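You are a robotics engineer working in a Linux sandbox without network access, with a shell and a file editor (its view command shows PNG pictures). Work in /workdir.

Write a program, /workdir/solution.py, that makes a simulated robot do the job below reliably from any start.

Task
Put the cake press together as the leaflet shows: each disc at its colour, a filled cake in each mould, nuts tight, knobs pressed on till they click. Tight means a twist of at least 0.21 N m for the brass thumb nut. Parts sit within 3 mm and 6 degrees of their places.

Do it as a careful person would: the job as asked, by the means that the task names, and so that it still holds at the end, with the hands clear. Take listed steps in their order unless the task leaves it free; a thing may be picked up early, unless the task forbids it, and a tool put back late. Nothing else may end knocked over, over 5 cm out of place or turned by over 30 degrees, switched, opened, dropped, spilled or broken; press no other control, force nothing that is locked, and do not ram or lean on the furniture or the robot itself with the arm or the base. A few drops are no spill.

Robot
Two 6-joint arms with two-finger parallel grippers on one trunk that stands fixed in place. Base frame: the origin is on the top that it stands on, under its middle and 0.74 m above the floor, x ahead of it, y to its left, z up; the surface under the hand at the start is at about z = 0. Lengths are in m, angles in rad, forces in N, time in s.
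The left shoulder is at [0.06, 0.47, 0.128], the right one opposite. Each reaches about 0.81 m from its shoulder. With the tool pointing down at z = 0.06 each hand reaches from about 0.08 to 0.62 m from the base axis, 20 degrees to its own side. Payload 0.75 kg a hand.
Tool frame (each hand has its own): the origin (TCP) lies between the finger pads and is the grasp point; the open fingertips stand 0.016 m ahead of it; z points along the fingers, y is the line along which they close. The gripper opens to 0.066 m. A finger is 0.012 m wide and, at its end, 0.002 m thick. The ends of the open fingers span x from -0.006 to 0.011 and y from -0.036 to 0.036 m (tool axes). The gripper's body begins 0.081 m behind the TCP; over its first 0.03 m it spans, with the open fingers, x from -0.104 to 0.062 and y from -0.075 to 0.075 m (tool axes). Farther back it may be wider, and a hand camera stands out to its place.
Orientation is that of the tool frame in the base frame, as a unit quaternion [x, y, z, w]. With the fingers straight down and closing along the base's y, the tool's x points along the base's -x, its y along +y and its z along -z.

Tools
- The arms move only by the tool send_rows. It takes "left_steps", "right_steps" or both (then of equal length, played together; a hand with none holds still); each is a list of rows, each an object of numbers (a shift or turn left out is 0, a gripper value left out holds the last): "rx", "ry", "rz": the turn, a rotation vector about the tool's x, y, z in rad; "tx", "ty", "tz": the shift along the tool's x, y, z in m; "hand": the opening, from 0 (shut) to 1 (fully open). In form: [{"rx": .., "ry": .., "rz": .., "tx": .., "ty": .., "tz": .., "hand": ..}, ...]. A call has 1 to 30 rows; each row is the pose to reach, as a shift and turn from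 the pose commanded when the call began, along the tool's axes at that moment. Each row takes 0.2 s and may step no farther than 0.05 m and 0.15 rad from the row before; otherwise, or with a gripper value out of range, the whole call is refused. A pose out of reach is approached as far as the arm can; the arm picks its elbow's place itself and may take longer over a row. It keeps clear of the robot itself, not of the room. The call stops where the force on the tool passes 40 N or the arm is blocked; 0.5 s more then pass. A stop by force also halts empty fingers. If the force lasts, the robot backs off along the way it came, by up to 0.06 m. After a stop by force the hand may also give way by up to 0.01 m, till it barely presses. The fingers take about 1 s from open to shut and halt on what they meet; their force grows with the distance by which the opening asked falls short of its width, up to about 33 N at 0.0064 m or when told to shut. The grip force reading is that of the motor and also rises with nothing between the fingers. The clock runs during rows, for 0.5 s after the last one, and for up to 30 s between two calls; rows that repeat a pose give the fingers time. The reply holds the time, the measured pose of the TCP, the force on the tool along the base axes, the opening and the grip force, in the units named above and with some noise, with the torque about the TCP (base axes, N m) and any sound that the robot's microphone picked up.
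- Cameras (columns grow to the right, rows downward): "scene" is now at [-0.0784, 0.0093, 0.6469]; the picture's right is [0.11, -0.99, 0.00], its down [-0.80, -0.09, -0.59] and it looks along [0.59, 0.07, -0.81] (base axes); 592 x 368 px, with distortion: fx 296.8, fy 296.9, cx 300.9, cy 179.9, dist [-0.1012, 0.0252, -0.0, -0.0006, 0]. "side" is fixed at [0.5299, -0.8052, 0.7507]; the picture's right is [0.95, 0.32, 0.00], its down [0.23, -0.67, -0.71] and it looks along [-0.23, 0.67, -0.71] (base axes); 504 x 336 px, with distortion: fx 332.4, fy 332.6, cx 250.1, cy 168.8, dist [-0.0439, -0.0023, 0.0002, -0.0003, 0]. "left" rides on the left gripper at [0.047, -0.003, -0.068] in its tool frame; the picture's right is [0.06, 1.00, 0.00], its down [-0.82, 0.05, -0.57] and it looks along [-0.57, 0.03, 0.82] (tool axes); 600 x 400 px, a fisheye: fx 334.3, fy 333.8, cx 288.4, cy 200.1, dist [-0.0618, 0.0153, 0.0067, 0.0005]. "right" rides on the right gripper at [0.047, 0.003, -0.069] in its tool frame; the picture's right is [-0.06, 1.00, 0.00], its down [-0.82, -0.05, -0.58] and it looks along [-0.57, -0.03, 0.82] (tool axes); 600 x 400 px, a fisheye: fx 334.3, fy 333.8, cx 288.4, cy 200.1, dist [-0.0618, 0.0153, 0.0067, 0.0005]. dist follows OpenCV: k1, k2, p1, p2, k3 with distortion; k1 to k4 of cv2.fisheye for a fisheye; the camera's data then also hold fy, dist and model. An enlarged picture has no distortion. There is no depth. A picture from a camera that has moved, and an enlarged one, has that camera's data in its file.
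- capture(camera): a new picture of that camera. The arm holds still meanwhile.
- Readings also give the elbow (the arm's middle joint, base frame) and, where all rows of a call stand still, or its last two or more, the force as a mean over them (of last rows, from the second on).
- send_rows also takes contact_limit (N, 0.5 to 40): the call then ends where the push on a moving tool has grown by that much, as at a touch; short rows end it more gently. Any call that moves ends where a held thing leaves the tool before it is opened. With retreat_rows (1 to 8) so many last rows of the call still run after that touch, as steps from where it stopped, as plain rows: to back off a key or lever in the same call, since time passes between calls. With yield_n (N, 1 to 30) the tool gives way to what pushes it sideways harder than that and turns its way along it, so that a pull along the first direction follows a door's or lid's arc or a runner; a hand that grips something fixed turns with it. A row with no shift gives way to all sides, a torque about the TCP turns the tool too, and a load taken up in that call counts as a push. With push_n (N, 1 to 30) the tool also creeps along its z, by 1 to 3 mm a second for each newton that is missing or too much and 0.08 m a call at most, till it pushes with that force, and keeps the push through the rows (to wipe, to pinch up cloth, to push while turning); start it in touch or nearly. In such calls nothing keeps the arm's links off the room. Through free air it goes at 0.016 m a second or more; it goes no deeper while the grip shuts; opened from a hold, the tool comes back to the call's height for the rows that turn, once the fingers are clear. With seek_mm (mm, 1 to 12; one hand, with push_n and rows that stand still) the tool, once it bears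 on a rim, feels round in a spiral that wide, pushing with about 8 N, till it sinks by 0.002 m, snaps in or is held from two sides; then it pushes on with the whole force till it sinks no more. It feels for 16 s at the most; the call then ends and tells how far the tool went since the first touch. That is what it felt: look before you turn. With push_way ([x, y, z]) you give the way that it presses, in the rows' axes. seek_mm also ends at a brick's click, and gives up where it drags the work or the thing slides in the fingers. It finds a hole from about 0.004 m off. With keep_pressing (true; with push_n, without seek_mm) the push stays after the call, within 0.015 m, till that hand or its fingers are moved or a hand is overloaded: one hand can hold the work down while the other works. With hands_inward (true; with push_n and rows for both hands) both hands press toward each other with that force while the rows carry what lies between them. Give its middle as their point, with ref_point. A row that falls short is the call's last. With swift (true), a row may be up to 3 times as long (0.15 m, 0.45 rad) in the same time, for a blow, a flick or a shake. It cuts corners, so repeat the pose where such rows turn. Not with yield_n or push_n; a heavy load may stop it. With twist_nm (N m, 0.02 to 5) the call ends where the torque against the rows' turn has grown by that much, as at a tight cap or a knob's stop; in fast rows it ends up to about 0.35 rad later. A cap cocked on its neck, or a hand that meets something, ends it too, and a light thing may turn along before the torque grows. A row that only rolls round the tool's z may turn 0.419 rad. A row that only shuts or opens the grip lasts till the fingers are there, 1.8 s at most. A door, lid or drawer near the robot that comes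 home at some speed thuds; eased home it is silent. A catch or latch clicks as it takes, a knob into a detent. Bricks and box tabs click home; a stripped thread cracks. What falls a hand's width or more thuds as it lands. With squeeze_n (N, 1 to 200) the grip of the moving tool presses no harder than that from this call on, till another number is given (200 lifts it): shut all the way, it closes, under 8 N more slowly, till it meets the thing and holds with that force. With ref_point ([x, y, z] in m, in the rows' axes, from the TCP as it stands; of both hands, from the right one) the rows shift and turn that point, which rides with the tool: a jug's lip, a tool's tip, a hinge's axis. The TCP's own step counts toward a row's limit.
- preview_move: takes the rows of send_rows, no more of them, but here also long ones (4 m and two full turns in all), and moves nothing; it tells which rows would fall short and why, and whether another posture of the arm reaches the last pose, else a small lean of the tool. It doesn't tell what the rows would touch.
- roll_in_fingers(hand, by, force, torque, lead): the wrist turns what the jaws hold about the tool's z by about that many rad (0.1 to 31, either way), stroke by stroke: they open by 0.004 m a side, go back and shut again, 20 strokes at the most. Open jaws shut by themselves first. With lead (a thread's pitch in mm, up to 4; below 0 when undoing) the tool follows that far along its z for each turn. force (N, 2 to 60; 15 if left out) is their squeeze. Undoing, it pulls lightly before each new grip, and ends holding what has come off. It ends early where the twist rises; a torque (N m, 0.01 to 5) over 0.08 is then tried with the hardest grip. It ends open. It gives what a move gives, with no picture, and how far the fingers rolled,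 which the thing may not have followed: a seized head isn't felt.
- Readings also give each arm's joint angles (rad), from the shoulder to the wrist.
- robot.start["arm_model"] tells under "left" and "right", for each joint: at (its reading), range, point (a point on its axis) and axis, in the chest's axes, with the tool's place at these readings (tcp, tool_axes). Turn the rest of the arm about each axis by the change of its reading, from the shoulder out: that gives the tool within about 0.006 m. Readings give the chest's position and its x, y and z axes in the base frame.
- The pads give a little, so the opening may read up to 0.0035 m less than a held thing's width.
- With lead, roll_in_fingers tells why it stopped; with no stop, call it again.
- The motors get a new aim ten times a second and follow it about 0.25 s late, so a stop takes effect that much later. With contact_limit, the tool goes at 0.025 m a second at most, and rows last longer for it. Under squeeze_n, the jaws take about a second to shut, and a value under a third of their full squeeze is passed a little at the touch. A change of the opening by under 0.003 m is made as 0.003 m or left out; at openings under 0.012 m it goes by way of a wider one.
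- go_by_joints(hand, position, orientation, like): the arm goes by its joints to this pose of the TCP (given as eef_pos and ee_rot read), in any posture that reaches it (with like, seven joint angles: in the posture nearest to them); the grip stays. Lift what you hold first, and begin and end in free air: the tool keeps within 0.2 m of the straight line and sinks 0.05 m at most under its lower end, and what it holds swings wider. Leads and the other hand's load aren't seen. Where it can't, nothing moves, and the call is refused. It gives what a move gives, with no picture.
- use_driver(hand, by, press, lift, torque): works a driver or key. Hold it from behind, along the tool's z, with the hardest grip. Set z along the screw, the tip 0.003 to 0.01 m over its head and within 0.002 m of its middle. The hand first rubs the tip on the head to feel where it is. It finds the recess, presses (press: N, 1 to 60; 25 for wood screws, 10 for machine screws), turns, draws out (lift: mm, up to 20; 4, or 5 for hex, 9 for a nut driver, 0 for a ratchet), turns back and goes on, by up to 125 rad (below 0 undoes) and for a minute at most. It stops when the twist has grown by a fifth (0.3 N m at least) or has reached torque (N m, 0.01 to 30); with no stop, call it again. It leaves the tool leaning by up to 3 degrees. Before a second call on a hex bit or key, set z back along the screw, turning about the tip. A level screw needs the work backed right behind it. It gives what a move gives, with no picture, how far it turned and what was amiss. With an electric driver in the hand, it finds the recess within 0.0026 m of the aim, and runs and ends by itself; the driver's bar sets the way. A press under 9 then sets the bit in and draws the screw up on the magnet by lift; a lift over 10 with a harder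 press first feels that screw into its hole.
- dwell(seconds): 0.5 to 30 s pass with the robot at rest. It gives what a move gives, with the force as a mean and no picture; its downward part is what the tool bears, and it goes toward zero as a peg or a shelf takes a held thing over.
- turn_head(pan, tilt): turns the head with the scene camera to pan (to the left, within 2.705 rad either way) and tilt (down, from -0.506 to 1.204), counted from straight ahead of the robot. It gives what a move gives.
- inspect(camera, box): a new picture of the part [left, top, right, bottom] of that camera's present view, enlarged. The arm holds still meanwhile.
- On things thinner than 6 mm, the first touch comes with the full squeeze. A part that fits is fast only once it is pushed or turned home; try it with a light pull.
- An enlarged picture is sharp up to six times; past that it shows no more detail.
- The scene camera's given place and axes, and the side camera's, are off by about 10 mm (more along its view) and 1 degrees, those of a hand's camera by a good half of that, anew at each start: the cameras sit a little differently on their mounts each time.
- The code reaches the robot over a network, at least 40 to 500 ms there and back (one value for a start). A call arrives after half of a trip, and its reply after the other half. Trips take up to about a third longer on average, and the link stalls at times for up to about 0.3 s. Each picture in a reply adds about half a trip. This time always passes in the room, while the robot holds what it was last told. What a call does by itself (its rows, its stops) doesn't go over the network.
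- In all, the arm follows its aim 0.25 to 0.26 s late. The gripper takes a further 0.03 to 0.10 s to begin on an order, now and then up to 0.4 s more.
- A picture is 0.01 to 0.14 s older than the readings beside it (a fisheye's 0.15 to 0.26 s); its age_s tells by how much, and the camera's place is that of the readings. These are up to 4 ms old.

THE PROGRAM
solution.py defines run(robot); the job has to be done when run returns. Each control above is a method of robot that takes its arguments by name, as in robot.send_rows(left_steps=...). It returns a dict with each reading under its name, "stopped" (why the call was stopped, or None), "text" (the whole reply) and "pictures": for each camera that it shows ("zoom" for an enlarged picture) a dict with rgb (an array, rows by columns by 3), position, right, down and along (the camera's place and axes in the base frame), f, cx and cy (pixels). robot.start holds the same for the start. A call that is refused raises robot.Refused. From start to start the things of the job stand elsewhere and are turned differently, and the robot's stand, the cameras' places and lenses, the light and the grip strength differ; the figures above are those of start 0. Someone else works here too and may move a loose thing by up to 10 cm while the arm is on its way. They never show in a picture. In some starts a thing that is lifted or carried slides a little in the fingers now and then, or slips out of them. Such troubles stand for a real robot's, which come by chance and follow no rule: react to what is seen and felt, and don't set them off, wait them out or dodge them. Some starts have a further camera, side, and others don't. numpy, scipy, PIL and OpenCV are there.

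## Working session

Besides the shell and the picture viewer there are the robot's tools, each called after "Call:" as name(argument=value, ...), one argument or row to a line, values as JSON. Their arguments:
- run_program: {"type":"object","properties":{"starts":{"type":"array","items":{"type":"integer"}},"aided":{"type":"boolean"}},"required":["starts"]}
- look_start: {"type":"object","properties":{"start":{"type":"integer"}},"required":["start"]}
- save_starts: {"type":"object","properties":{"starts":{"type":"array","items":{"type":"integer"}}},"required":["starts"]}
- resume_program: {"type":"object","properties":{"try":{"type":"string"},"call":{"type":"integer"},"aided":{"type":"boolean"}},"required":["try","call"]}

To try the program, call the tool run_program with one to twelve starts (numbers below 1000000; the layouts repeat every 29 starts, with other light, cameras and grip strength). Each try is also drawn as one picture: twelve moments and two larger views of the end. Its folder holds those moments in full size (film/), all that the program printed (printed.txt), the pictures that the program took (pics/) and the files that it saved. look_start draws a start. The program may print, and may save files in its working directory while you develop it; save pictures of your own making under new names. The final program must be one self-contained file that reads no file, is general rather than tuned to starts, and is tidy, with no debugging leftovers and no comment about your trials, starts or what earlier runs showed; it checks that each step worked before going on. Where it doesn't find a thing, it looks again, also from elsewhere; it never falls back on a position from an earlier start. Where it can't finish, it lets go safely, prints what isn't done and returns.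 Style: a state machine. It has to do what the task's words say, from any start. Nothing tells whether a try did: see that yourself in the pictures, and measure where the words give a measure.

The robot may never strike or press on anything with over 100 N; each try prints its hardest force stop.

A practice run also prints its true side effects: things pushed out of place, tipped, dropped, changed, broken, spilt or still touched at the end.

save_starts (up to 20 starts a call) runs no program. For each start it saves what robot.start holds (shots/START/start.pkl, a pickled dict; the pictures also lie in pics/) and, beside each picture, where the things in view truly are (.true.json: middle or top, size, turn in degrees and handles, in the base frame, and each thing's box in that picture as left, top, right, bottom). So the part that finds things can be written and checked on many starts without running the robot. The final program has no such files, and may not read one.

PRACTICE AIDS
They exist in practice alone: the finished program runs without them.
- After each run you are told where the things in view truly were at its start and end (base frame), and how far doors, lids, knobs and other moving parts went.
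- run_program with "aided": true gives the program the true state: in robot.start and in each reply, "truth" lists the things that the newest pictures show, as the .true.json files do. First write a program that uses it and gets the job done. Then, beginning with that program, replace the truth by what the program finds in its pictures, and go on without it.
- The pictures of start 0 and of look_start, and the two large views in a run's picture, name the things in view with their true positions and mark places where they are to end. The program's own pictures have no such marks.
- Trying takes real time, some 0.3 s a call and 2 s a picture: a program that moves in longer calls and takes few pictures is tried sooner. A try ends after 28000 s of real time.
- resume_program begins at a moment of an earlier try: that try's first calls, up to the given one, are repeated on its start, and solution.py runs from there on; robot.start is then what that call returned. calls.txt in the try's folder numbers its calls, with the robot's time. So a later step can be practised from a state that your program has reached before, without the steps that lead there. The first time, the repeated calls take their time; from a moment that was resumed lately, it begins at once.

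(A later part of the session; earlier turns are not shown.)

```bash
cd /workdir; cat src/30_vision.py src/35_measure.py
```

```text
# ---------------------------------------------------------------------------
# Pictures, and fitting shapes to the edges in them
# ---------------------------------------------------------------------------

class View:
    """A picture with its lens, the pose given for its camera and the best estimate of that pose."""

    def __init__(self, picture, blur=0.7):
        self.rgb = cv2.GaussianBlur(np.asarray(picture["rgb"], np.float32), (0, 0), blur)
        self.size = np.array(self.rgb.shape[1::-1])
        self.focal = np.array([picture["f"], picture.get("fy", picture["f"])])
        self.centre = np.array([picture["cx"], picture["cy"]])
        self.model = picture.get("model")
        self.dist = np.array(picture.get("dist", np.zeros(5)), float)
        axes = np.array([picture["right"], picture["down"], picture["along"]]).T
        self.given = pose(Rotation.from_matrix(axes).as_matrix(), picture["position"])
        self.camera = self.given
        self.gain = np.ones(3)
        self.blocked = np.zeros(self.rgb.shape[:2], bool)
        self._directions = {}

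    def pixels(self, points):
        """Where points of the camera's frame lie in the picture."""
        x, y, z = np.moveaxis(points, -1, 0)
        k = self.dist
        if self.model == "fisheye":
            radius = np.maximum(np.hypot(x, y), 1e-12)
            angle = np.minimum(np.arctan2(radius, z), 1.5)
            scale = angle * np.polyval([k[3], k[2], k[1], k[0], 1], angle ** 2) / radius
            x, y = x * scale, y * scale
        else:
            x, y = x / np.maximum(z, 1e-3), y / np.maximum(z, 1e-3)
            if self.model:
                square = np.minimum(x * x + y * y, 4.0)
                scale = np.polyval([k[4], k[1], k[0], 1], square)
                x, y = (x * scale + 2 * k[2] * x * y + k[3] * (square + 2 * x * x),
                        y * scale + 2 * k[3] * x * y + k[2] * (square + 2 * y * y))
        return np.stack([x, y], -1) * self.focal + self.centre

    def project(self, points):
        """Where points of the room lie in the picture."""
        return self.pixels(apply(inverse(self.camera), points))

    def rays(self, pixels):
        """The directions, in the camera's frame, in which pixels look."""
        flat = (np.asarray(pixels, float).reshape(-1, 2) - self.centre) / self.focal
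        if self.model == "fisheye":
            radius = angle = length(flat)
            for _ in range(8):
                angle = radius / np.polyval([*self.dist[::-1], 1], angle ** 2)
            return np.c_[unit(flat) * np.sin(angle)[:, None], np.cos(angle)]
        if self.model:
            flat = cv2.undistortPointsIter(flat[:, None], np.eye(3), self.dist, None, None,
                                           (cv2.TERM_CRITERIA_COUNT, 30, 0))[:, 0]
        return unit(np.c_[flat, np.ones(len(flat))])

    def on_level(self, pixels, height):
        """The points of the room at that height which the pixels show."""
        rays, eye = self.rays(pixels) @ self.camera[:3, :3].T, self.camera[:3, 3]
        return eye + rays * (height - eye[2]) / rays[:, 2:]

    def shows(self, pixels, border=3):
        """Which pixels are in the picture and not covered by the robot."""
        inside = ((pixels > border) & (pixels < self.size - 1 - border)).all(-1)
        spots = np.clip(np.round(pixels), 0, self.size - 1).astype(int)
        return inside & ~self.blocked[spots[..., 1], spots[..., 0]]

    def unshaded(self):
        """The view with nothing but its hues, so that light and shade make no edges."""
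        view = copy(self)
        levels = np.log(cv2.GaussianBlur(self.rgb, (0, 0), 0.7) + 6)
        view.rgb, view._directions = 250 * (levels - levels.mean(-1, keepdims=True)), {}
        return view

    def directions(self, blur):
        if blur not in self._directions:
            field = edge_directions(self.rgb)
            field[self.blocked] = 0
            self._directions[blur] = cv2.GaussianBlur(field, (0, 0), blur)
        return self._directions[blur]

    def edges_near(self, pixels, normals, reach):
        """For each pixel, the offset along its normal to the best edge, and that edge's weight."""
        steps = np.arange(-np.ceil(reach) - 1, np.ceil(reach) + 1.1, 0.5)
        line = pixels[:, None] + steps[:, None] * normals[:, None]
        aside = (normals[:, ::-1] * (1, -1))[:, None]
        left, middle, right = (sample(self.rgb, line + side * aside) for side in (-1, 0, 1))
        profile = (left + middle + right) / 3
        across = length(profile[:, 2:] - profile[:, :-2])
        along = length(right - left)[:, 2:-2] / 2
        before, peak, after = across[:, :-2], across[:, 1:-1], across[:, 2:]
        steps = steps[2:-2]
        is_edge = (peak >= before) & (peak > after) & (peak > 2.5) & (along < 0.6 * peak)
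        merit = is_edge * np.sqrt(peak) * np.exp(-(steps / reach) ** 2)
        best = np.arange(len(pixels)), merit.argmax(1)
        bend = np.minimum(before[best] - 2 * peak[best] + after[best], -1e-6)
        offset = steps[best[1]] + np.clip(0.25 * (before[best] - after[best]) / bend, -0.5, 0.5)
        return offset, is_edge[best] * peak[best] ** 2 / (peak[best] ** 2 + 36)


def sample(image, pixels):
    """The image's values at a two-dimensional array of pixels."""
    return cv2.remap(image, pixels.astype(np.float32), None, cv2.INTER_LINEAR)


def edge_directions(rgb, faint=4.0):
    """Cosine and sine of twice the direction across the edge at each pixel; small where faint."""
    dx = cv2.Sobel(rgb, cv2.CV_32F, 1, 0, scale=1 / 8)
    dy = cv2.Sobel(rgb, cv2.CV_32F, 0, 1, scale=1 / 8)
    xx, yy, xy = (dx * dx).sum(-1), (dy * dy).sum(-1), (dx * dy).sum(-1)
    return np.dstack([xx - yy, 2 * xy]) / (xx + yy + faint ** 2)[..., None]


class Outline:
    """The edges of a shape in one view; placing maps the unknowns to its pose before the camera."""

    def __init__(self, view, points, tangents, placing):
        self.view, self.points, self.tangents, self.placing = view, points, tangents, placing

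    def thinned(self, count):
        step = max(1, len(self.points) // count)
        return Outline(self.view, self.points[::step], self.tangents[::step], self.placing)

    def pixels(self, unknowns):
        return self.view.pixels(apply(self.placing(unknowns), self.points))

    def drawn(self, unknowns):
        """The outline's pixels and its normals there."""
        frame = self.placing(unknowns)
        pixels = self.view.pixels(apply(frame, self.points))
        ahead = self.view.pixels(apply(frame, self.points + 1e-5 * self.tangents))
        return pixels, unit(ahead - pixels)[:, ::-1] * (1, -1)

    def likeness(self, trials, blur):
        """How well the outline runs along edges of the picture, for each trial of the unknowns."""
        scores = []
        ends = np.stack([self.points, self.points + 1e-5 * self.tangents])[:, None]
        for batch in np.array_split(trials, len(trials) // 500 + 1):
            frames = np.array([self.placing(trial) for trial in batch])
            pixels, ahead = self.view.pixels(ends @ frames[:, :3, :3].transpose(0, 2, 1)
                                             + frames[:, None, :3, 3])
            x, y = np.moveaxis(ahead - pixels, -1, 0)
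            cos, sin = np.moveaxis(sample(self.view.directions(blur), pixels), -1, 0)
            scores.append((((y * y - x * x) * cos - 2 * x * y * sin) / (x * x + y * y + 1e-18)).sum(1))
        return np.concatenate(scores)

    def promising(self, trials, blur, count):
        """The trials that look most like the picture, each well apart from the better ones."""
        chosen = []
        for trial in trials[np.argsort(-self.likeness(trials, blur))[:40 * count]]:
            if len(chosen) < count and all(length(self.pixels(trial) - self.pixels(other)).mean() > 2 * blur
                                           for other in chosen):
                chosen.append(trial)
        return chosen

    def matched(self, unknowns, within=1.2):
        """Which of the outline's points have an edge of the picture at them."""
        offset, weight = self.view.edges_near(*self.drawn(unknowns), 2 * within)
        return (np.abs(offset) < within) & (weight > 0.2)


def fit(outlines, start, spread, reaches):
    """Draws the outlines onto the edges near them, searching less far in each round.

    spread holds the standard deviations of the unknowns about zero.
    Returns the unknowns and their covariance.
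    """
    unknowns = np.array(start, float)
    prior = np.diag(np.asarray(spread, float) ** -2.0)
    information = prior
    outlines = [outline for outline in outlines if len(outline.points)]
    for reach in reaches if outlines else ():
        slopes, offsets, weights = [], [], []
        for outline in outlines:
            pixels, normals = outline.drawn(unknowns)
            offset, weight = outline.view.edges_near(pixels, normals, reach)
            moved = [outline.pixels(unknowns + step) for step in 1e-6 * np.eye(len(unknowns))]
            slopes.append(((np.array(moved) - pixels) * normals).sum(-1).T / 1e-6)
            offsets.append(offset)
            weights.append(weight * outline.view.shows(pixels))
        slopes, offsets, weights = np.vstack(slopes), np.hstack(offsets), np.hstack(weights)
        step = np.zeros(len(unknowns))
        for scale in np.array([1.0, 0.6, 0.4, 0.3, 0.3]) * reach:
            trust = weights / (1 + ((offsets - slopes @ step) / scale) ** 2) ** 2
            weighted = slopes.T * trust / max(1.0, reach / 2) ** 2
            information = weighted @ slopes + prior
            step = np.linalg.solve(information, weighted @ offsets - prior @ unknowns)
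        unknowns += step
    return unknowns, np.linalg.inv(information)




SURE = 0.7   # a match that leaves no doubt about what is seen


def visible_edges(thing, view, others):
    """The thing's edges, in the room's frame, that the view shows past the other things."""
    eye = view.camera[:3, 3]
    points, tangents = thing.shape.outline(apply(inverse(thing.frame), eye))
    points, tangents = apply(thing.frame, points), tangents @ thing.frame[:3, :3].T
    seen = view.shows(view.project(points))
    for other in others:
        if other is not thing and seen.any():
            back = inverse(other.frame)
            seen[seen] = ~other.shape.hides(apply(back, eye), apply(back, points[seen]), 1.5 * MM)
    return np.hstack([points, tangents])[seen]


def span(limit, step):
    return np.arange(-round(limit / step), round(limit / step) + 1) * step


def twists(**spans):
    """All twists that combine the given values of x, y, z, rx, ry and rz."""
    values = [spans.get(name, (0,)) for name in ("x", "y", "z", "rx", "ry", "rz")]
    return np.array(list(itertools.product(*values)), float)


def register(things, view, pivot, spread, others=(), trials=None, blur=2.0, tries=1):
    """The motion that brings the things to where the view shows them.

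    They may shift along and turn about the pivot's axes, each by about its spread. The fit
    begins with the trial twists that look most like the picture. Returns the motion, the
    share of the outline that the picture bears out, and the twist's covariance.
    """
    others = [other for other in others if other not in things]
    spread = np.maximum(spread, 1e-7)
    before, back = inverse(view.camera) @ pivot, inverse(pivot)

    def motion(twist):
        return pivot @ nudged(np.eye(4), twist) @ back

    def outline_at(twist):
        moved = [thing.moved(motion(twist)) for thing in things]
        edges = np.vstack([visible_edges(thing, view, moved + others) for thing in moved])
        undo = back @ inverse(motion(twist))
        return Outline(view, apply(undo, edges[:, :3]), edges[:, 3:] @ undo[:3, :3].T,
                       lambda unknowns: before @ nudged(np.eye(4), unknowns))

    starts = [np.zeros(6)]
    if trials is not None:
        outline = outline_at(starts[0]).thinned(200)
        if len(outline.points):
            starts = outline.promising(trials, blur, tries)
    best = np.eye(4), 0.0, np.diag(spread ** 2)
    roughness = things[0].shape.roughness
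    for twist in starts:
        for reaches in ((2.5 * blur, 2 * blur, 1.5 * blur, 3), (3, 2, 2, 1.5)):
            outline = outline_at(twist)
            twist, covariance = fit([outline], twist, spread, np.maximum(reaches, 1.5 * roughness ** 2))
        if len(outline.points) >= 12:
            match = outline.matched(twist, 1.2 * roughness).sum() / (len(outline.points) + 6)
            if match > best[1]:
                best = motion(twist), match, covariance
    return best


def measure(thing, view, spread, others=(), axes=None, **search):
    """The thing where the view shows it; it turns about its own origin."""
    motion, match, _ = register([thing], view, pose(axes, thing.place), spread, others, **search)
    return replace(thing.moved(motion), match=match)


def best_rest(part, view, others):
    """The part in that of its resting poses near its place which the view bears out best."""
    x, y, _ = apply(part.frame, part.kind.middle)
    floor = max((z for z in (TRAY_FLOOR, BAR.height, DISC.seat) for other in others
                 if other.distance([x, y, z - MM]) < 0), default=0)
    shifts, sights = span(0.012, 0.002), []
    for frame in part.kind.resting_poses((x, y, floor), 20):
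        guess = replace(part, frame=frame)
        trials = twists(x=shifts, y=shifts, rz=span(7 * DEG * guess.on_side, 7 * DEG))
        motion, match, _ = register([guess], view, upright(x, y), (0.01, 0.01, 0, 0, 0, 0.3 * guess.on_side),
                                    others, trials, blur=2.5, tries=1 if guess.on_side else 3)
        sights.append(replace(guess.moved(motion), match=match))
    return max(sights, key=lambda seen: seen.match)


def part_in_fingers(part, view, tool):
    """The held part where the view shows it: as it was grasped, unless it has clearly slid or turned."""
    kind, axes = part.kind, tool[:3, :3]
    if kind is CAKE:
        return measure(part, view, (0.003, 0, 0, 0, 0, 0), axes=axes, trials=twists(x=span(0.004, 0.0005)))
    yaw = 0.02 * (kind is BAR)
    best = measure(part, view, (0.003, 0.001 * (kind is BAR), 0, 0, 0, yaw), axes=axes)
    for trials in (None, twists(x=span(0.005, 0.0005), z=span(0.008, 0.001) + 0.006)):
        slid = measure(part, view, (0.005, 0.0005, 0.005, 0.005, 0.1 * (kind is not NUT), yaw), axes=axes,
                       trials=trials, tries=3)
        if slid.match > best.match + 0.1:
            best = slid
    return best


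def cake_in(mould, view):
    """The cake that lies in the mould, where the view shows it."""
    cake = Thing(SUNK_CAKE, upright(*mould.place[:2], CAKE.seat), CAKE)
    return measure(cake, view.unshaded(), (0.003, 0.003, 0, 0, 0, 0), [Thing(MOULD_MOUTH, mould.frame)],
                   trials=twists(x=span(0.004, 0.001), y=span(0.004, 0.001)))


def colour_at(view, points):
    """The median colour at points of the room, with the table's wood as the measure."""
    pixels = view.project(np.reshape(points, (1, -1, 3)))
    return np.median(sample(view.rgb, pixels)[0], 0) * view.gain


def hue_gap(colour, other):
    """The angle between two colours, whatever their brightness."""
    return float(np.arccos(np.clip(unit(np.add(colour, 0.02)) @ unit(np.add(other, 0.02)), -1, 1)))


def colour_of(part, view):
    radius, height = (0.018, 0.012) if part.kind is BAR else part.kind.ring
    if part.fallen:
        height = part.kind.middle[2]
    return colour_at(view, apply(part.frame, Shape().circle(0.65 * radius / MM, height / MM).points))


def colour_suits(kind, colour):
    """Whether a part of this kind can have that colour."""
    bright = colour.max()
    glints = bright > 0.95
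    return {DISC: bright > 0.25 and colour.min() < 0.7 * bright and hue_gap(colour, WOOD) > 0.15,
            MOULD: 0.1 < bright < 0.75 and hue_gap(colour, WOOD) < 0.25,
            CAKE: bright > 0.5 and hue_gap(colour, (0.97, 0.88, 0.57)) < 0.08,
            PLUNGER: bright > 0.65 and hue_gap(colour, (1, 0.95, 0.86)) < 0.1,
            BAR: bright > 0.35 and hue_gap(colour, (1, 0.96, 0.9)) < 0.12,
            NUT: bright > 0.25 and hue_gap(colour, (0.8, 0.67, 0.27)) < 0.2 + 0.1 * glints
            and (glints or hue_gap(colour, WOOD) > 0.08),
            KNOB: bright < 0.45 and hue_gap(colour, (1, 0.95, 0.88)) < 0.15}[kind]


def from_above(views):
    """The table as views from one eye show it, redrawn at a millimetre a pixel."""
    eye = views[0].camera[:3, 3]
    low, high = TABLE[0] - 0.03, TABLE[1] + 0.05
    xs, ys = (np.arange(high[axis], low[axis], -MM) for axis in (0, 1))
    grid = np.dstack([*np.meshgrid(xs, ys, indexing="ij"), np.zeros((len(xs), len(ys)))])
    rgb, depth = np.zeros(grid.shape, np.float32), np.zeros(grid.shape[:2])
    for view in views:
        pixels = view.project(grid)
        inside = np.minimum(pixels, view.size - 1 - pixels).min(-1) * view.shows(pixels, 1)
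        better = inside > depth
        rgb[better], depth[better] = sample(view.rgb, pixels)[better], inside[better]
    plan = View({"rgb": rgb, "f": eye[2] / MM, "position": eye,
                 "cx": (high[1] - eye[1]) / MM, "cy": (high[0] - eye[0]) / MM,
                 "right": (0, -1, 0), "down": (-1, 0, 0), "along": (0, 0, -1)}, blur=0.3)
    plan.blocked = cv2.dilate(np.uint8(depth <= 0), np.ones((5, 5))) > 0
    colours = rgb[~plan.blocked][::17]
    warm = colours[colours[:, 0] > 1.2 * colours[:, 2] + 10]
    plan.gain = WOOD / np.median(warm if len(warm) else colours, 0)
    return plan


def ring_centres(plan, radius, height, count):
    """Where the table from above looks most like a circle of that radius and height."""
    eye = plan.camera[:3, 3]
    size = radius / MM * eye[2] / (eye[2] - height)
    x, y = np.meshgrid(*[span(size + 6, 1)] * 2)
    band = np.exp(-0.5 * ((np.hypot(x, y) - size) / 2) ** 2)
    angle = 2 * np.arctan2(y, x)
    score = sum(cv2.filter2D(plan.directions(1.0)[..., index], -1, band * wave(angle))
                for index, wave in enumerate((np.cos, np.sin)))
    rows, columns = np.nonzero((score == cv2.dilate(score, np.ones((7, 7)))) & (score > 0))
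    best = np.argsort(-score[rows, columns])[:count]
    return plan.on_level(np.c_[columns[best], rows[best]], height)


def on_table(places, margin=0.0):
    places = np.asarray(places)[..., :2]
    return ((TABLE[0] + margin < places) & (places < TABLE[1] - margin)).all(-1)


def strange_spots(plan, things, count=8):
    """Where the plan shows something on the table that is neither bare wood nor one of the things."""
    colours = unit(plan.rgb * plan.gain + 0.02)
    rows, columns = np.nonzero((colours @ unit(WOOD + 0.02) < np.cos(0.09)) & ~plan.blocked)
    points = plan.on_level(np.c_[columns, rows], 0)
    strange = on_table(points + (0.02, 0, 0), 0.04)
    for thing in things:
        back = inverse(thing.frame)
        strange[strange] = ~thing.shape.hides(apply(back, plan.camera[:3, 3]), apply(back, points[strange]), 0.004)
    cover = np.zeros(plan.blocked.shape, np.float32)
    cover[rows[strange], columns[strange]] = 1
    cover = cv2.GaussianBlur(cover, (0, 0), 10) - cv2.GaussianBlur(cover, (0, 0), 30)
    rows, columns = np.nonzero((cover == cv2.dilate(cover, np.ones((21, 21)))) & (cover > 0.2))
    best = np.argsort(-cover[rows, columns])[:count]
    return plan.on_level(np.c_[columns[best], rows[best]], 0.018)


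def recognised(part, plan):
    """Whether the part's outline and colour are good enough for its kind. Notes its colour."""
    part.colour = colour_of(part, plan)
    return part.match > 0.45 and colour_suits(part.kind, part.colour)


def find_upright(plan, kind, fixtures):
    """What looks like parts of a kind that stand on the table or the tray."""
    radius, height = kind.ring
    floor = TRAY_FLOOR if kind is CAKE else 0.0
    trials = twists(x=span(0.008, 0.002), y=span(0.008, 0.002))
    if kind is BAR:
        trials = twists(rz=span(np.pi / 2, 0.5 * DEG))
    found = []
    for x, y, _ in ring_centres(plan, radius, floor + height, 200):
        part = Thing(kind.shape, upright(x, y, floor), kind)
        known = any(other.match > SURE and other.distance(part.place + 0.006 * UP) < 0 for other in found)
        if not known and on_table(part.place) and colour_suits(kind, colour_of(part, plan)):
            part = measure(part, plan, (0.01, 0.01, 0, 0, 0, 3 * (kind is BAR)), fixtures, trials=trials, tries=3)
            if recognised(part, plan):
                found.append(part)
    return found


def find_strays(plan, kinds, things):
    """What looks like parts of these kinds, however they lie, where the known things don't explain the plan."""
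    parts = [best_rest(Thing(kind.shape, upright(x, y), kind), plan, things)
             for x, y, _ in strange_spots(plan, things) for kind in kinds]
    return [part for part in parts if recognised(part, plan)]
```

```bash
cd /workdir; cat src/40_arm.py src/50_bench.py
```

```text
# ---------------------------------------------------------------------------
# The arms
# ---------------------------------------------------------------------------

UPPER_ARM = np.array([0.05955, 0.0, 0.3])
FOREARM = 0.3
HAND = 0.1997
REACH = 0.598
JOINT_LOW = np.array([-3.0, -1.75, 0.4, -3.0, 0.25, -2.98])
JOINT_HIGH = np.array([3.0, 1.19, 3.05, 3.0, 2.1, 2.98])
SIDEWAYS = np.array([0.0, 1.0, 0.0])
JOINT_AXES = np.array([UP, SIDEWAYS, SIDEWAYS, UP, SIDEWAYS, UP])
LINKS = np.array([0 * UP, UPPER_ARM, FOREARM * UP, 0 * UP, 0 * UP, HAND * UP])
STIFFNESS = np.array([43.0, 265.0, 227.0, 78.0, 37.0, 10.4])       # N m for each rad off the aim
SOFTNESS = np.array([8.0, 2.8, 1.4, 8.0, 7.0, 20.0]) * 1e-3        # rad of sag for each N m of weight
PLAY = np.array([2.2, 11.0, 7.0, 2.2, 3.0, 4.5]) * 1e-3            # rad lost to friction
PLAY_UNDER_LOAD = np.array([0.0, 1.2, 0.0, 0.0, 0.0, 0.0]) * 1e-3  # more rad for each N m
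DROOP = np.array([0.0, 2.0, 0.0, 0.0, 0.0, 0.0]) * 1e-3             # rad beyond the softness
FULL_OPENING = 0.066
LEAST_TURN = np.array([0.5, 0.8, 0.8, 1.2, 1.2, 2.0]) * 1e-3        # rad worth a push
ROW_KEYS = ("tx", "ty", "tz", "rx", "ry", "rz")


def turns_about(axis, angles):
    """The rotation matrices about one axis for an array of angles."""
    cross = np.cross(np.eye(3), axis)
    angles = np.asarray(angles)[..., None, None]
    return np.eye(3) + np.sin(angles) * cross + (1 - np.cos(angles)) * (cross @ cross)


def joint_frames(joints):
    """The frames of the six joints and of the tool, from the shoulder, for one posture or many."""
    joints = np.asarray(joints)
    frames = np.tile(np.eye(4), (*joints.shape[:-1], 7, 1, 1))
    turn = np.eye(3)
    for index, (axis, link) in enumerate(zip(JOINT_AXES, LINKS)):
        turn = turn @ turns_about(axis, joints[..., index])
        frames[..., index, :3, :3] = frames[..., index + 1, :3, :3] = turn
        frames[..., index + 1, :3, 3] = frames[..., index, :3, 3] + turn @ link
    return frames


def joints_at(tool):
    """The joint angles, elbow up, for one or many poses of the tool from the shoulder."""
    x, y, z = np.moveaxis(tool[..., :3, 3] - HAND * tool[..., :3, 2], -1, 0)
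    upper, crook = length(UPPER_ARM), np.arctan2(UPPER_ARM[0], UPPER_ARM[2])
    bend = np.arccos(np.clip((x * x + y * y + z * z - upper ** 2 - FOREARM ** 2) / (2 * upper * FOREARM), -1, 1))
    raised = np.arctan2(FOREARM * np.sin(bend), upper + FOREARM * np.cos(bend))
    waist, shoulder, elbow = np.arctan2(y, x), np.arctan2(np.hypot(x, y), z) - raised - crook, bend + crook
    rest = turns_about(SIDEWAYS, -shoulder - elbow) @ turns_about(UP, -waist) @ tool[..., :3, :3]
    return np.stack([waist, shoulder, elbow, np.arctan2(rest[..., 1, 2], rest[..., 0, 2]),
                     np.arccos(np.clip(rest[..., 2, 2], -1, 1)), np.arctan2(rest[..., 2, 1], -rest[..., 2, 0])], -1)


def levers(frames, point):
    """How each joint's turn moves a point that rides on it."""
    axes = np.einsum("nij,nj->ni", frames[:6, :3, :3], JOINT_AXES)
    return np.cross(axes, point - frames[:6, :3, 3])


def gravity_torques(joints, load):
    """What the links' weight and a load at the tool (kg) ask of each joint."""
    frames = joint_frames(joints)
    places = frames[:, :3, 3]
    masses = ((0.8, 0.7 * places[2], 2),
              (0.74, places[2] + 0.63 * (places[4] - places[2]), 3),
              (0.9, apply(frames[6], [-0.012, 0, -0.1]), 6),
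              (load, places[6], 6))
    torques = np.zeros(6)
    for mass, centre, count in masses:
        torques[:count] -= 9.81 * mass * levers(frames, centre)[:count, 2]
    return torques


class Setback(Exception):
    """A step did not have the result it should."""


def finger_edges(opening):
    """The edges of both fingers as the hand's camera sees them, in the tool's frame."""
    shape = Shape(1.0)
    corners = np.array([(18.5, 24.8, -36), (8.3, 1.9, 15.6), (8.3, 0, 15.8), (-1.7, 0, 15.8), (-20.6, 5.3, -37)])
    for side in (-1, 1):
        finger = (corners + (0, opening / MM / 2, 0)) * (1, side, 1)
        for start, end in zip(finger, finger[1:]):
            shape.line(start, end)
    return shape


class Geometry:
    """Where an arm's tool and camera truly are for given readings, learnt from pictures.

    The errors are those of the camera's mount, the joints' zeros, their give under load
    and the shoulder's pose, six numbers each.
    """

    SPREAD = np.repeat([0.008, 0.012, 0.04, 0.04, 0.001, 0.003, 0.002, 0.003], 3)
    NOISE = np.repeat([0.0005, 0.002], 3)

    def __init__(self, shoulder, mount):
        self.shoulder, self.given_mount = shoulder, mount
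        self.errors, self.expected = np.zeros(24), np.zeros(24)
        self.certainty = np.diag(1 / self.SPREAD)
        self.sightings = []

    @property
    def mount(self):
        return self.given_mount @ nudged(np.eye(4), self.errors[:6])

    @property
    def base(self):
        return nudged(self.shoulder, self.errors[18:])

    @property
    def zeros(self):
        return self.errors[6:12]

    def slack(self, joints, load):
        return self.zeros + self.errors[12:18] * gravity_torques(joints, load)

    def tool_at(self, joints, load):
        return self.base @ joint_frames(joints + self.slack(joints, load))[6]

    def readings_for(self, joints, load):
        return joints - self.slack(joints, load)

    def learn_mount(self, pictures):
        """Finds the camera's mount from pictures of the fingers, each with their opening."""
        def placing(twist):
            return inverse(self.given_mount @ nudged(np.eye(4), twist))

        shapes = [(view, finger_edges(opening)) for view, opening in pictures]
        outlines = [Outline(view, shape.points, shape.tangents, placing) for view, shape in shapes]
        shifts = span(0.016, 0.001)
        trials = twists(x=shifts, y=shifts, z=span(0.03, 0.003))
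        score = sum(outline.thinned(80).likeness(trials, 3) for outline in outlines)
        twist, covariance = fit(outlines, trials[score.argmax()], self.SPREAD[:6], (8, 6, 5, 4, 3, 2, 2, 2))
        if np.mean([outline.matched(twist).mean() for outline in outlines]) < 0.5:
            raise Setback("the fingers were not found in the hand's picture")
        self.errors[:6] = self.expected[:6] = twist
        self.certainty[:6, :6] = whitening(covariance + np.diag((self.NOISE / 10) ** 2))

    def learn(self, joints, camera, covariance):
        """Takes in one more measured pose of the camera."""
        self.sightings.append((joints, camera, whitening(covariance + np.diag(self.NOISE ** 2))))

        def misfit(errors):
            self.errors = errors
            gaps = [weight @ difference(inverse(seen) @ self.tool_at(read, 0) @ self.mount, np.eye(4))
                    for read, seen, weight in self.sightings]
            return np.concatenate(gaps + [self.certainty @ (errors - self.expected)])

        self.errors = least_squares(misfit, self.errors, x_scale=self.SPREAD, max_nfev=6).x


def whitening(covariance):
    return np.linalg.inv(np.linalg.cholesky(covariance))


class Arm:
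    """One arm. Its aims allow for sag and friction; its poses and joints are the true ones."""

    def __init__(self, robot, hand):
        self.robot, self.hand = robot, hand
        self.side = np.sign(SHOULDERS[hand][1])
        self.shoulder = upright(*np.array(SHOULDERS[hand]) * MM, 0.128)
        self.held = None      # a part, with its pose in the tool's frame
        self.command = None   # the pose last commanded, from the shoulder
        self.clicked = False  # whether it has heard something snap home
        self.read(robot.start)
        given = View(robot.start["pictures"][hand]).given
        self.geometry = Geometry(self.shoulder, inverse(self.shoulder @ self.read_pose) @ given)

    def read(self, reply):
        matrix = Rotation.from_quat(reply[self.hand + "_ee_rot"]).as_matrix()
        self.read_pose = inverse(self.shoulder) @ pose(matrix, reply[self.hand + "_eef_pos"])
        coarse = np.delete(reply[self.hand + "_joint angles"], 2) * np.where(JOINT_AXES @ UP, -self.side, 1)
        frames = joint_frames(coarse)
        rest = self.read_pose[:3, 3] - frames[6, :3, 3]
        self.readings = coarse + np.linalg.lstsq(levers(frames, frames[6, :3, 3]).T, rest, rcond=0.02)[0]
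        self.opening = reply[self.hand + "_gripper_width"]
        self.squeeze = reply[self.hand + "_gripper_force"]
        self.clicked |= any(sound in str(reply.get("heard")) for sound in ("snap", "click"))
        return reply

    @property
    def load(self):
        return self.held.kind.mass if self.held else 0.0

    @property
    def joints(self):
        return self.readings + self.geometry.slack(self.readings, self.load)

    @property
    def base(self):
        return self.geometry.base

    @property
    def limits(self):
        return np.array([JOINT_LOW, JOINT_HIGH]) + self.geometry.zeros

    @property
    def tool(self):
        return self.base @ joint_frames(self.joints)[6]

    def joints_for(self, tool):
        return joints_at(inverse(self.base) @ tool)

    def aim(self, joints, sense):
        """The command that brings the joints there as they turn in the given senses."""
        readings = self.geometry.readings_for(joints, self.load)
        torques = gravity_torques(readings, self.load)
        play = PLAY + PLAY_UNDER_LOAD * np.abs(torques)
        return joint_frames(readings - DROOP - SOFTNESS * torques + sense * play)[6]

    def relax(self):
        """Commands the arm to stay where it is without pressing on anything."""
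        aim = self.aim(self.joints, 0)
        goal = self.shoulder @ aim
        self.read(self.robot.go_by_joints(hand=self.hand, position=goal[:3, 3].tolist(),
                                          orientation=Rotation.from_matrix(goal[:3, :3]).as_quat().tolist()))
        self.command = aim

    def send(self, aims, opening=None, **options):
        """Sends one row for each aim; an aim of None holds the command."""
        if self.command is None:
            self.relax()
        rows = []
        for aim in aims:
            step = np.eye(4) if aim is None else inverse(self.command) @ aim
            rows.append(dict(zip(ROW_KEYS, difference(step, np.eye(4)).tolist())))
            if opening is not None:
                rows[-1]["hand"] = float(np.clip(opening / FULL_OPENING, 0, 1))
        reply = self.read(self.robot.send_rows(**{self.hand + "_steps": rows}, **options))
        if reply["stopped"] or "push_n" in options or "out of reach" in reply["text"]:
            self.command = None
        elif aims[-1] is not None:
            self.command = aims[-1]
        return reply

    def follow(self, path):
        """Moves smoothly through joint angles that lie close together."""
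        path = np.vstack([self.joints, np.clip(path, *self.limits)])
        tools = joint_frames(path)[:, 6]
        steps = np.array([difference(after, before) for before, after in zip(tools, tools[1:])])
        turns = np.abs(np.diff(path, axis=0))
        times = np.r_[0, np.cumsum(np.maximum.reduce([length(steps[:, :3]) / 0.022, length(steps[:, 3:]) / 0.075,
                                                      turns.max(1) / 0.075]) + 1e-9)]
        count = int(max(times[-1], 20 * np.sqrt(min(turns.sum(0).max(), 1)))) + 1
        if count > 28:
            half = np.searchsorted(times, times[-1] / 2)
            self.follow(path[1:half + 1])
            self.follow(path[half + 1:])
            return
        share = np.linspace(0, 1, count + 1)
        rows = np.array([np.interp(share ** 2 * (3 - 2 * share) * times[-1], times, angles) for angles in path.T]).T
        senses = np.sign(np.diff(rows, axis=0)) * (turns.sum(0) > LEAST_TURN)
        aims = [self.aim(joints, sense) for joints, sense in zip(rows[1:], senses)]
        reply = self.send(aims + [aims[-1], self.aim(rows[-1], 0)], swift=True)
        if reply["stopped"]:
            raise Setback(f"the {self.hand} arm was stopped: {reply['stopped']}")

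    def move_straight(self, goal):
        start = self.tool
        way = difference(goal, start)
        way[3:] *= np.abs(way[3:]) > 0.004
        count = int(max(length(way[:3]) / 0.01, length(way[3:]) / 0.03)) + 1
        self.follow([self.joints_for(nudged(start, way * (step + 1) / count)) for step in range(count)])

    def settle(self, goal, tolerance, tries=5):
        """Moves to the goal again and again till the tool is that close beside it."""
        for _ in range(tries):
            error = difference(goal, self.tool)
            if length(error[:2]) < tolerance and abs(error[2]) < tolerance + MM and length(error[3:]) < 0.012:
                return
            self.move_straight(goal)
        error = difference(goal, self.tool)
        if length(error[:2]) > tolerance + 0.003 or abs(error[2]) > 0.008:
            raise Setback(f"the {self.hand} hand does not get where it should")

    def push(self, tool, force):
        """Pushes from that pose of the tool with about that force."""
        joints = self.joints_for(tool)
        frames = joint_frames(joints)
        torques = levers(frames, frames[6, :3, 3]) @ force
        sense = np.clip(torques / min(1, 0.3 * length(force)), -1, 1)
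        return self.send([self.aim(joints + torques / STIFFNESS, sense)] * 3, swift=True)

    def sink_till_touch(self, depth=0.3):
        """Lets the tool sink under a light push till it rests on something, or by the depth."""
        start, sunk = self.tool, 0.0
        while sunk < depth:
            self.push(shifted(start, -sunk * UP), -3 * UP)
            before, sunk = sunk, start[2, 3] - self.tool[2, 3]
            if sunk < before + MM:
                return

    def roll(self, angle, step, sink=0.0, **options):
        """Turns the last joint by the angle, a step in each row, while the tool sinks."""
        joints, count = self.joints, int(abs(angle) / step) + 1
        turns = self.joints_for(shifted(self.tool, -sink * UP)) - joints
        turns[5] = angle
        sense = np.sign(turns) * (np.abs(turns) > LEAST_TURN)
        return self.send([self.aim(joints + turns * (row + 1) / count, sense) for row in range(count)],
                         swift=True, **options)

    def open(self, opening):
        self.send([None] * 2, opening, squeeze_n=200)

    def shut(self, force):
        self.send([None] * 4, 0.0, squeeze_n=force)

    def grips(self, width):
        return 0.75 * width - 0.002 < self.opening < width + 0.002 and self.squeeze > 0.6

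    def capture(self):
        return View(self.robot.capture(camera=self.hand)["pictures"][self.hand])

    def look(self):
        """A picture from the hand, with its true pose and the fingers masked."""
        view = self.capture()
        view.camera = self.tool @ self.geometry.mount
        points = finger_edges(self.opening).points
        mask = np.zeros(view.blocked.shape, np.uint8)
        for side in (-1, 1):
            finger = points[side * points[:, 1] > 0]
            root = [(x, side * (self.opening / 2 + y), -0.055) for x in (-0.029, 0.027) for y in (0.005, 0.03)]
            pixels = view.project(apply(self.tool, np.vstack([finger, root])))
            cv2.fillConvexPoly(mask, cv2.convexHull(np.int32(pixels)), 1)
        view.blocked = cv2.dilate(mask, np.ones((11, 11))) > 0
        return view


# ---------------------------------------------------------------------------
# What stands where on the table
# ---------------------------------------------------------------------------

class Bench:
    """The plate, the fixtures and the parts, as last seen."""

    def __init__(self, robot):
        self.robot = robot
        self.stand = Thing(STAND, np.eye(4))
        self.plate = None
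        self.marks = []
        self.furniture = [self.stand, Thing(MAST, MAST_POSE), Thing(WALL, np.eye(4))]
        self.loose = []
        self.seated = {}
        self.head_error = np.eye(4)

    @property
    def fixtures(self):
        return [*self.furniture, self.plate, *self.seated.values()]

    @property
    def things(self):
        return self.fixtures + self.loose

    @property
    def complete(self):
        return not any(self.missing(kind) for kind in KINDS)

    def all_but(self, *excepted):
        return [thing for thing in self.things if thing not in excepted]

    def seat_of(self, kind, index):
        return self.plate.frame @ upright(0, kind.places[index] * MM, kind.seat)

    def on_plate(self, part):
        return self.plate.distance(part.place * (1, 1, 0) + 0.005 * UP) < 0

    def missing(self, kind):
        """How many parts of a kind are neither in place nor known to lie on the table."""
        return len(kind.places) - sum(thing.kind is kind for thing in self.things)

    def enlarged(self, box):
        view = View(self.robot.inspect(camera="scene", box=[int(edge) for edge in box])["pictures"]["zoom"])
        view.camera = self.head_error @ view.given
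        return view

    def overview(self):
        """The table from above, pieced together from enlarged pictures of the head's camera."""
        size = View(self.robot.start["pictures"]["scene"]).size
        corners = [np.array(corner) * size * 0.317 for corner in itertools.product(range(3), repeat=2)]
        tiles = [self.enlarged([*corner, *(corner + 0.365 * size)]) for corner in corners]
        if self.plate is None:
            self.find_plate(from_above(tiles))
            for tile in tiles:
                tile.camera = self.head_error @ tile.given
        return from_above(tiles)

    def find_plate(self, plan):
        """Finds the plate and, by it and the feet of the arms, how the head's camera truly sits."""
        shifts = span(0.045, 0.003)
        trials = twists(x=shifts, y=shifts, z=span(0.024, 0.008), rz=span(3 * DEG, DEG))
        motion, match, _ = register([self.stand], plan, upright(0.06, 0), (0.03, 0.03, 0.02, 0, 0, 0.03),
                                    trials=trials, blur=3)
        camera = inverse(motion) @ plan.camera

        bluish = (plan.rgb * plan.gain) @ (-1, 0, 1) > 0
        cover = cv2.blur(np.float32(bluish & ~plan.blocked), (320, 100))
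        row, column = np.unravel_index(cover.argmax(), cover.shape)
        x, y, _ = plan.on_level([column, row], 0.016)[0]
        shifts = span(0.03, 0.003)
        trials = twists(x=shifts, y=shifts, rz=span(20 * DEG, DEG))
        plate = measure(Thing(PLATE, upright(x + 0.007, y)), plan, (0.03, 0.03, 0.02, 0.03, 0.03, 0.3),
                        trials=trials, blur=3, tries=3)
        if min(match, plate.match) < 0.3:
            raise Setback("the base plate was not found")

        x, y, _ = apply(inverse(motion), plate.place)
        placings = ((self.stand.moved(motion), lambda twist: inverse(nudged(camera, twist[:6]))),
                    (plate, lambda twist: inverse(nudged(camera, twist[:6]))
                     @ upright(x + twist[6], y + twist[7], 0, twist[8])))
        outlines, pixels = [], []
        for thing, placing in placings:
            edges = visible_edges(thing, plan, ())
            pixels.append(plan.project(edges[:, :3]))
            outlines.append(Outline(plan, apply(inverse(thing.frame), edges[:, :3]),
                                    edges[:, 3:] @ thing.frame[:3, :3], placing))
        spread = np.array([0.03] * 8 + [1.0])
        twist = least_squares(lambda twist: np.concatenate(
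            [(outline.pixels(twist) - seen).ravel() for outline, seen in zip(outlines, pixels)]
            + [twist / spread]), np.zeros(9)).x
        twist, _ = fit(outlines, twist, spread, (5, 4, 3, 3, 2, 2, 1.5))
        self.head_error = nudged(camera, twist[:6]) @ inverse(plan.camera)
        self.plate = Thing(PLATE, upright(x + twist[6], y + twist[7], 0, twist[8]))

    def read_marks(self, plan):
        patches = [[(MARK_X, y + aside, 16) for aside in range(-12, 13, 4)] for y in STATIONS]
        self.marks = [colour_at(plan, apply(self.plate.frame, np.array(patch) * MM)) for patch in patches]

    def find_leaflet(self, plan):
        """The leaflet is the largest pale patch behind the plate; its lower edge is on the table."""
        colours = plan.rgb * plan.gain
        pale = (colours[..., 2] > 0.78 * colours[..., 1]) & (colours[..., 1] > 0.5)
        pale = cv2.morphologyEx(np.uint8(pale), cv2.MORPH_CLOSE, np.ones((5, 5)))
        xs, ys = np.arange(self.plate.place[0] + 0.08, TABLE[1, 0], MM), np.arange(*TABLE[:, 1], MM)
        grid = np.dstack([*np.meshgrid(xs, ys, indexing="ij"), np.zeros((len(xs), len(ys)))])
        cover = cv2.blur(sample(np.float32(pale), plan.project(grid)), (420, 1))
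        rows = np.nonzero(cover.max(1) > 0.9)[0]
        if len(rows):
            middle = ys[cover[rows[0]:rows[0] + 10].sum(0).argmax()]
            frame = pose(rotation([0, LEAFLET_LEAN, 0]), [xs[rows[0]], middle, 0])
            self.furniture.append(Thing(LEAFLET, frame))

    def find_tray(self):
        """The tray lies under the row of cakes."""
        cakes = np.array([part.place[:2] for part in self.loose if part.kind is CAKE])
        if len(cakes) == len(CAKE.places):
            way = np.linalg.svd(cakes - cakes.mean(0))[2][0]
            self.furniture.append(Thing(TRAY, upright(*cakes.mean(0), 0, np.arctan2(way[1], way[0]))))

    def confirms(self, plan, part):
        """Whether the plan shows the part where it is thought to be."""
        seen = measure(part, plan, (0.002, 0.002, 0, 0, 0, 0), self.things)
        return seen.match > 0.5 and length(seen.place - part.place) < 0.003

    def admit(self, found):
        """Adds found parts that are missing and that stand apart from all else, the best matches first."""
        for part in sorted(found, key=lambda part: -part.match):
            core = apply(part.frame, part.kind.middle)
            free = all(thing.distance(core) > 0.008 for thing in self.things if thing.shape is not TRAY)
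            if free and self.missing(part.kind):
                self.loose.append(part)

    def take_stock(self, plan):
        """Adds what the plan shows of the missing parts."""
        found = [part for kind in filter(self.missing, KINDS) for part in find_upright(plan, kind, self.fixtures)]
        self.admit(part for part in found if part.match > SURE)
        if not self.complete:
            self.admit(found + find_strays(plan, list(filter(self.missing, KINDS)), self.things))
```

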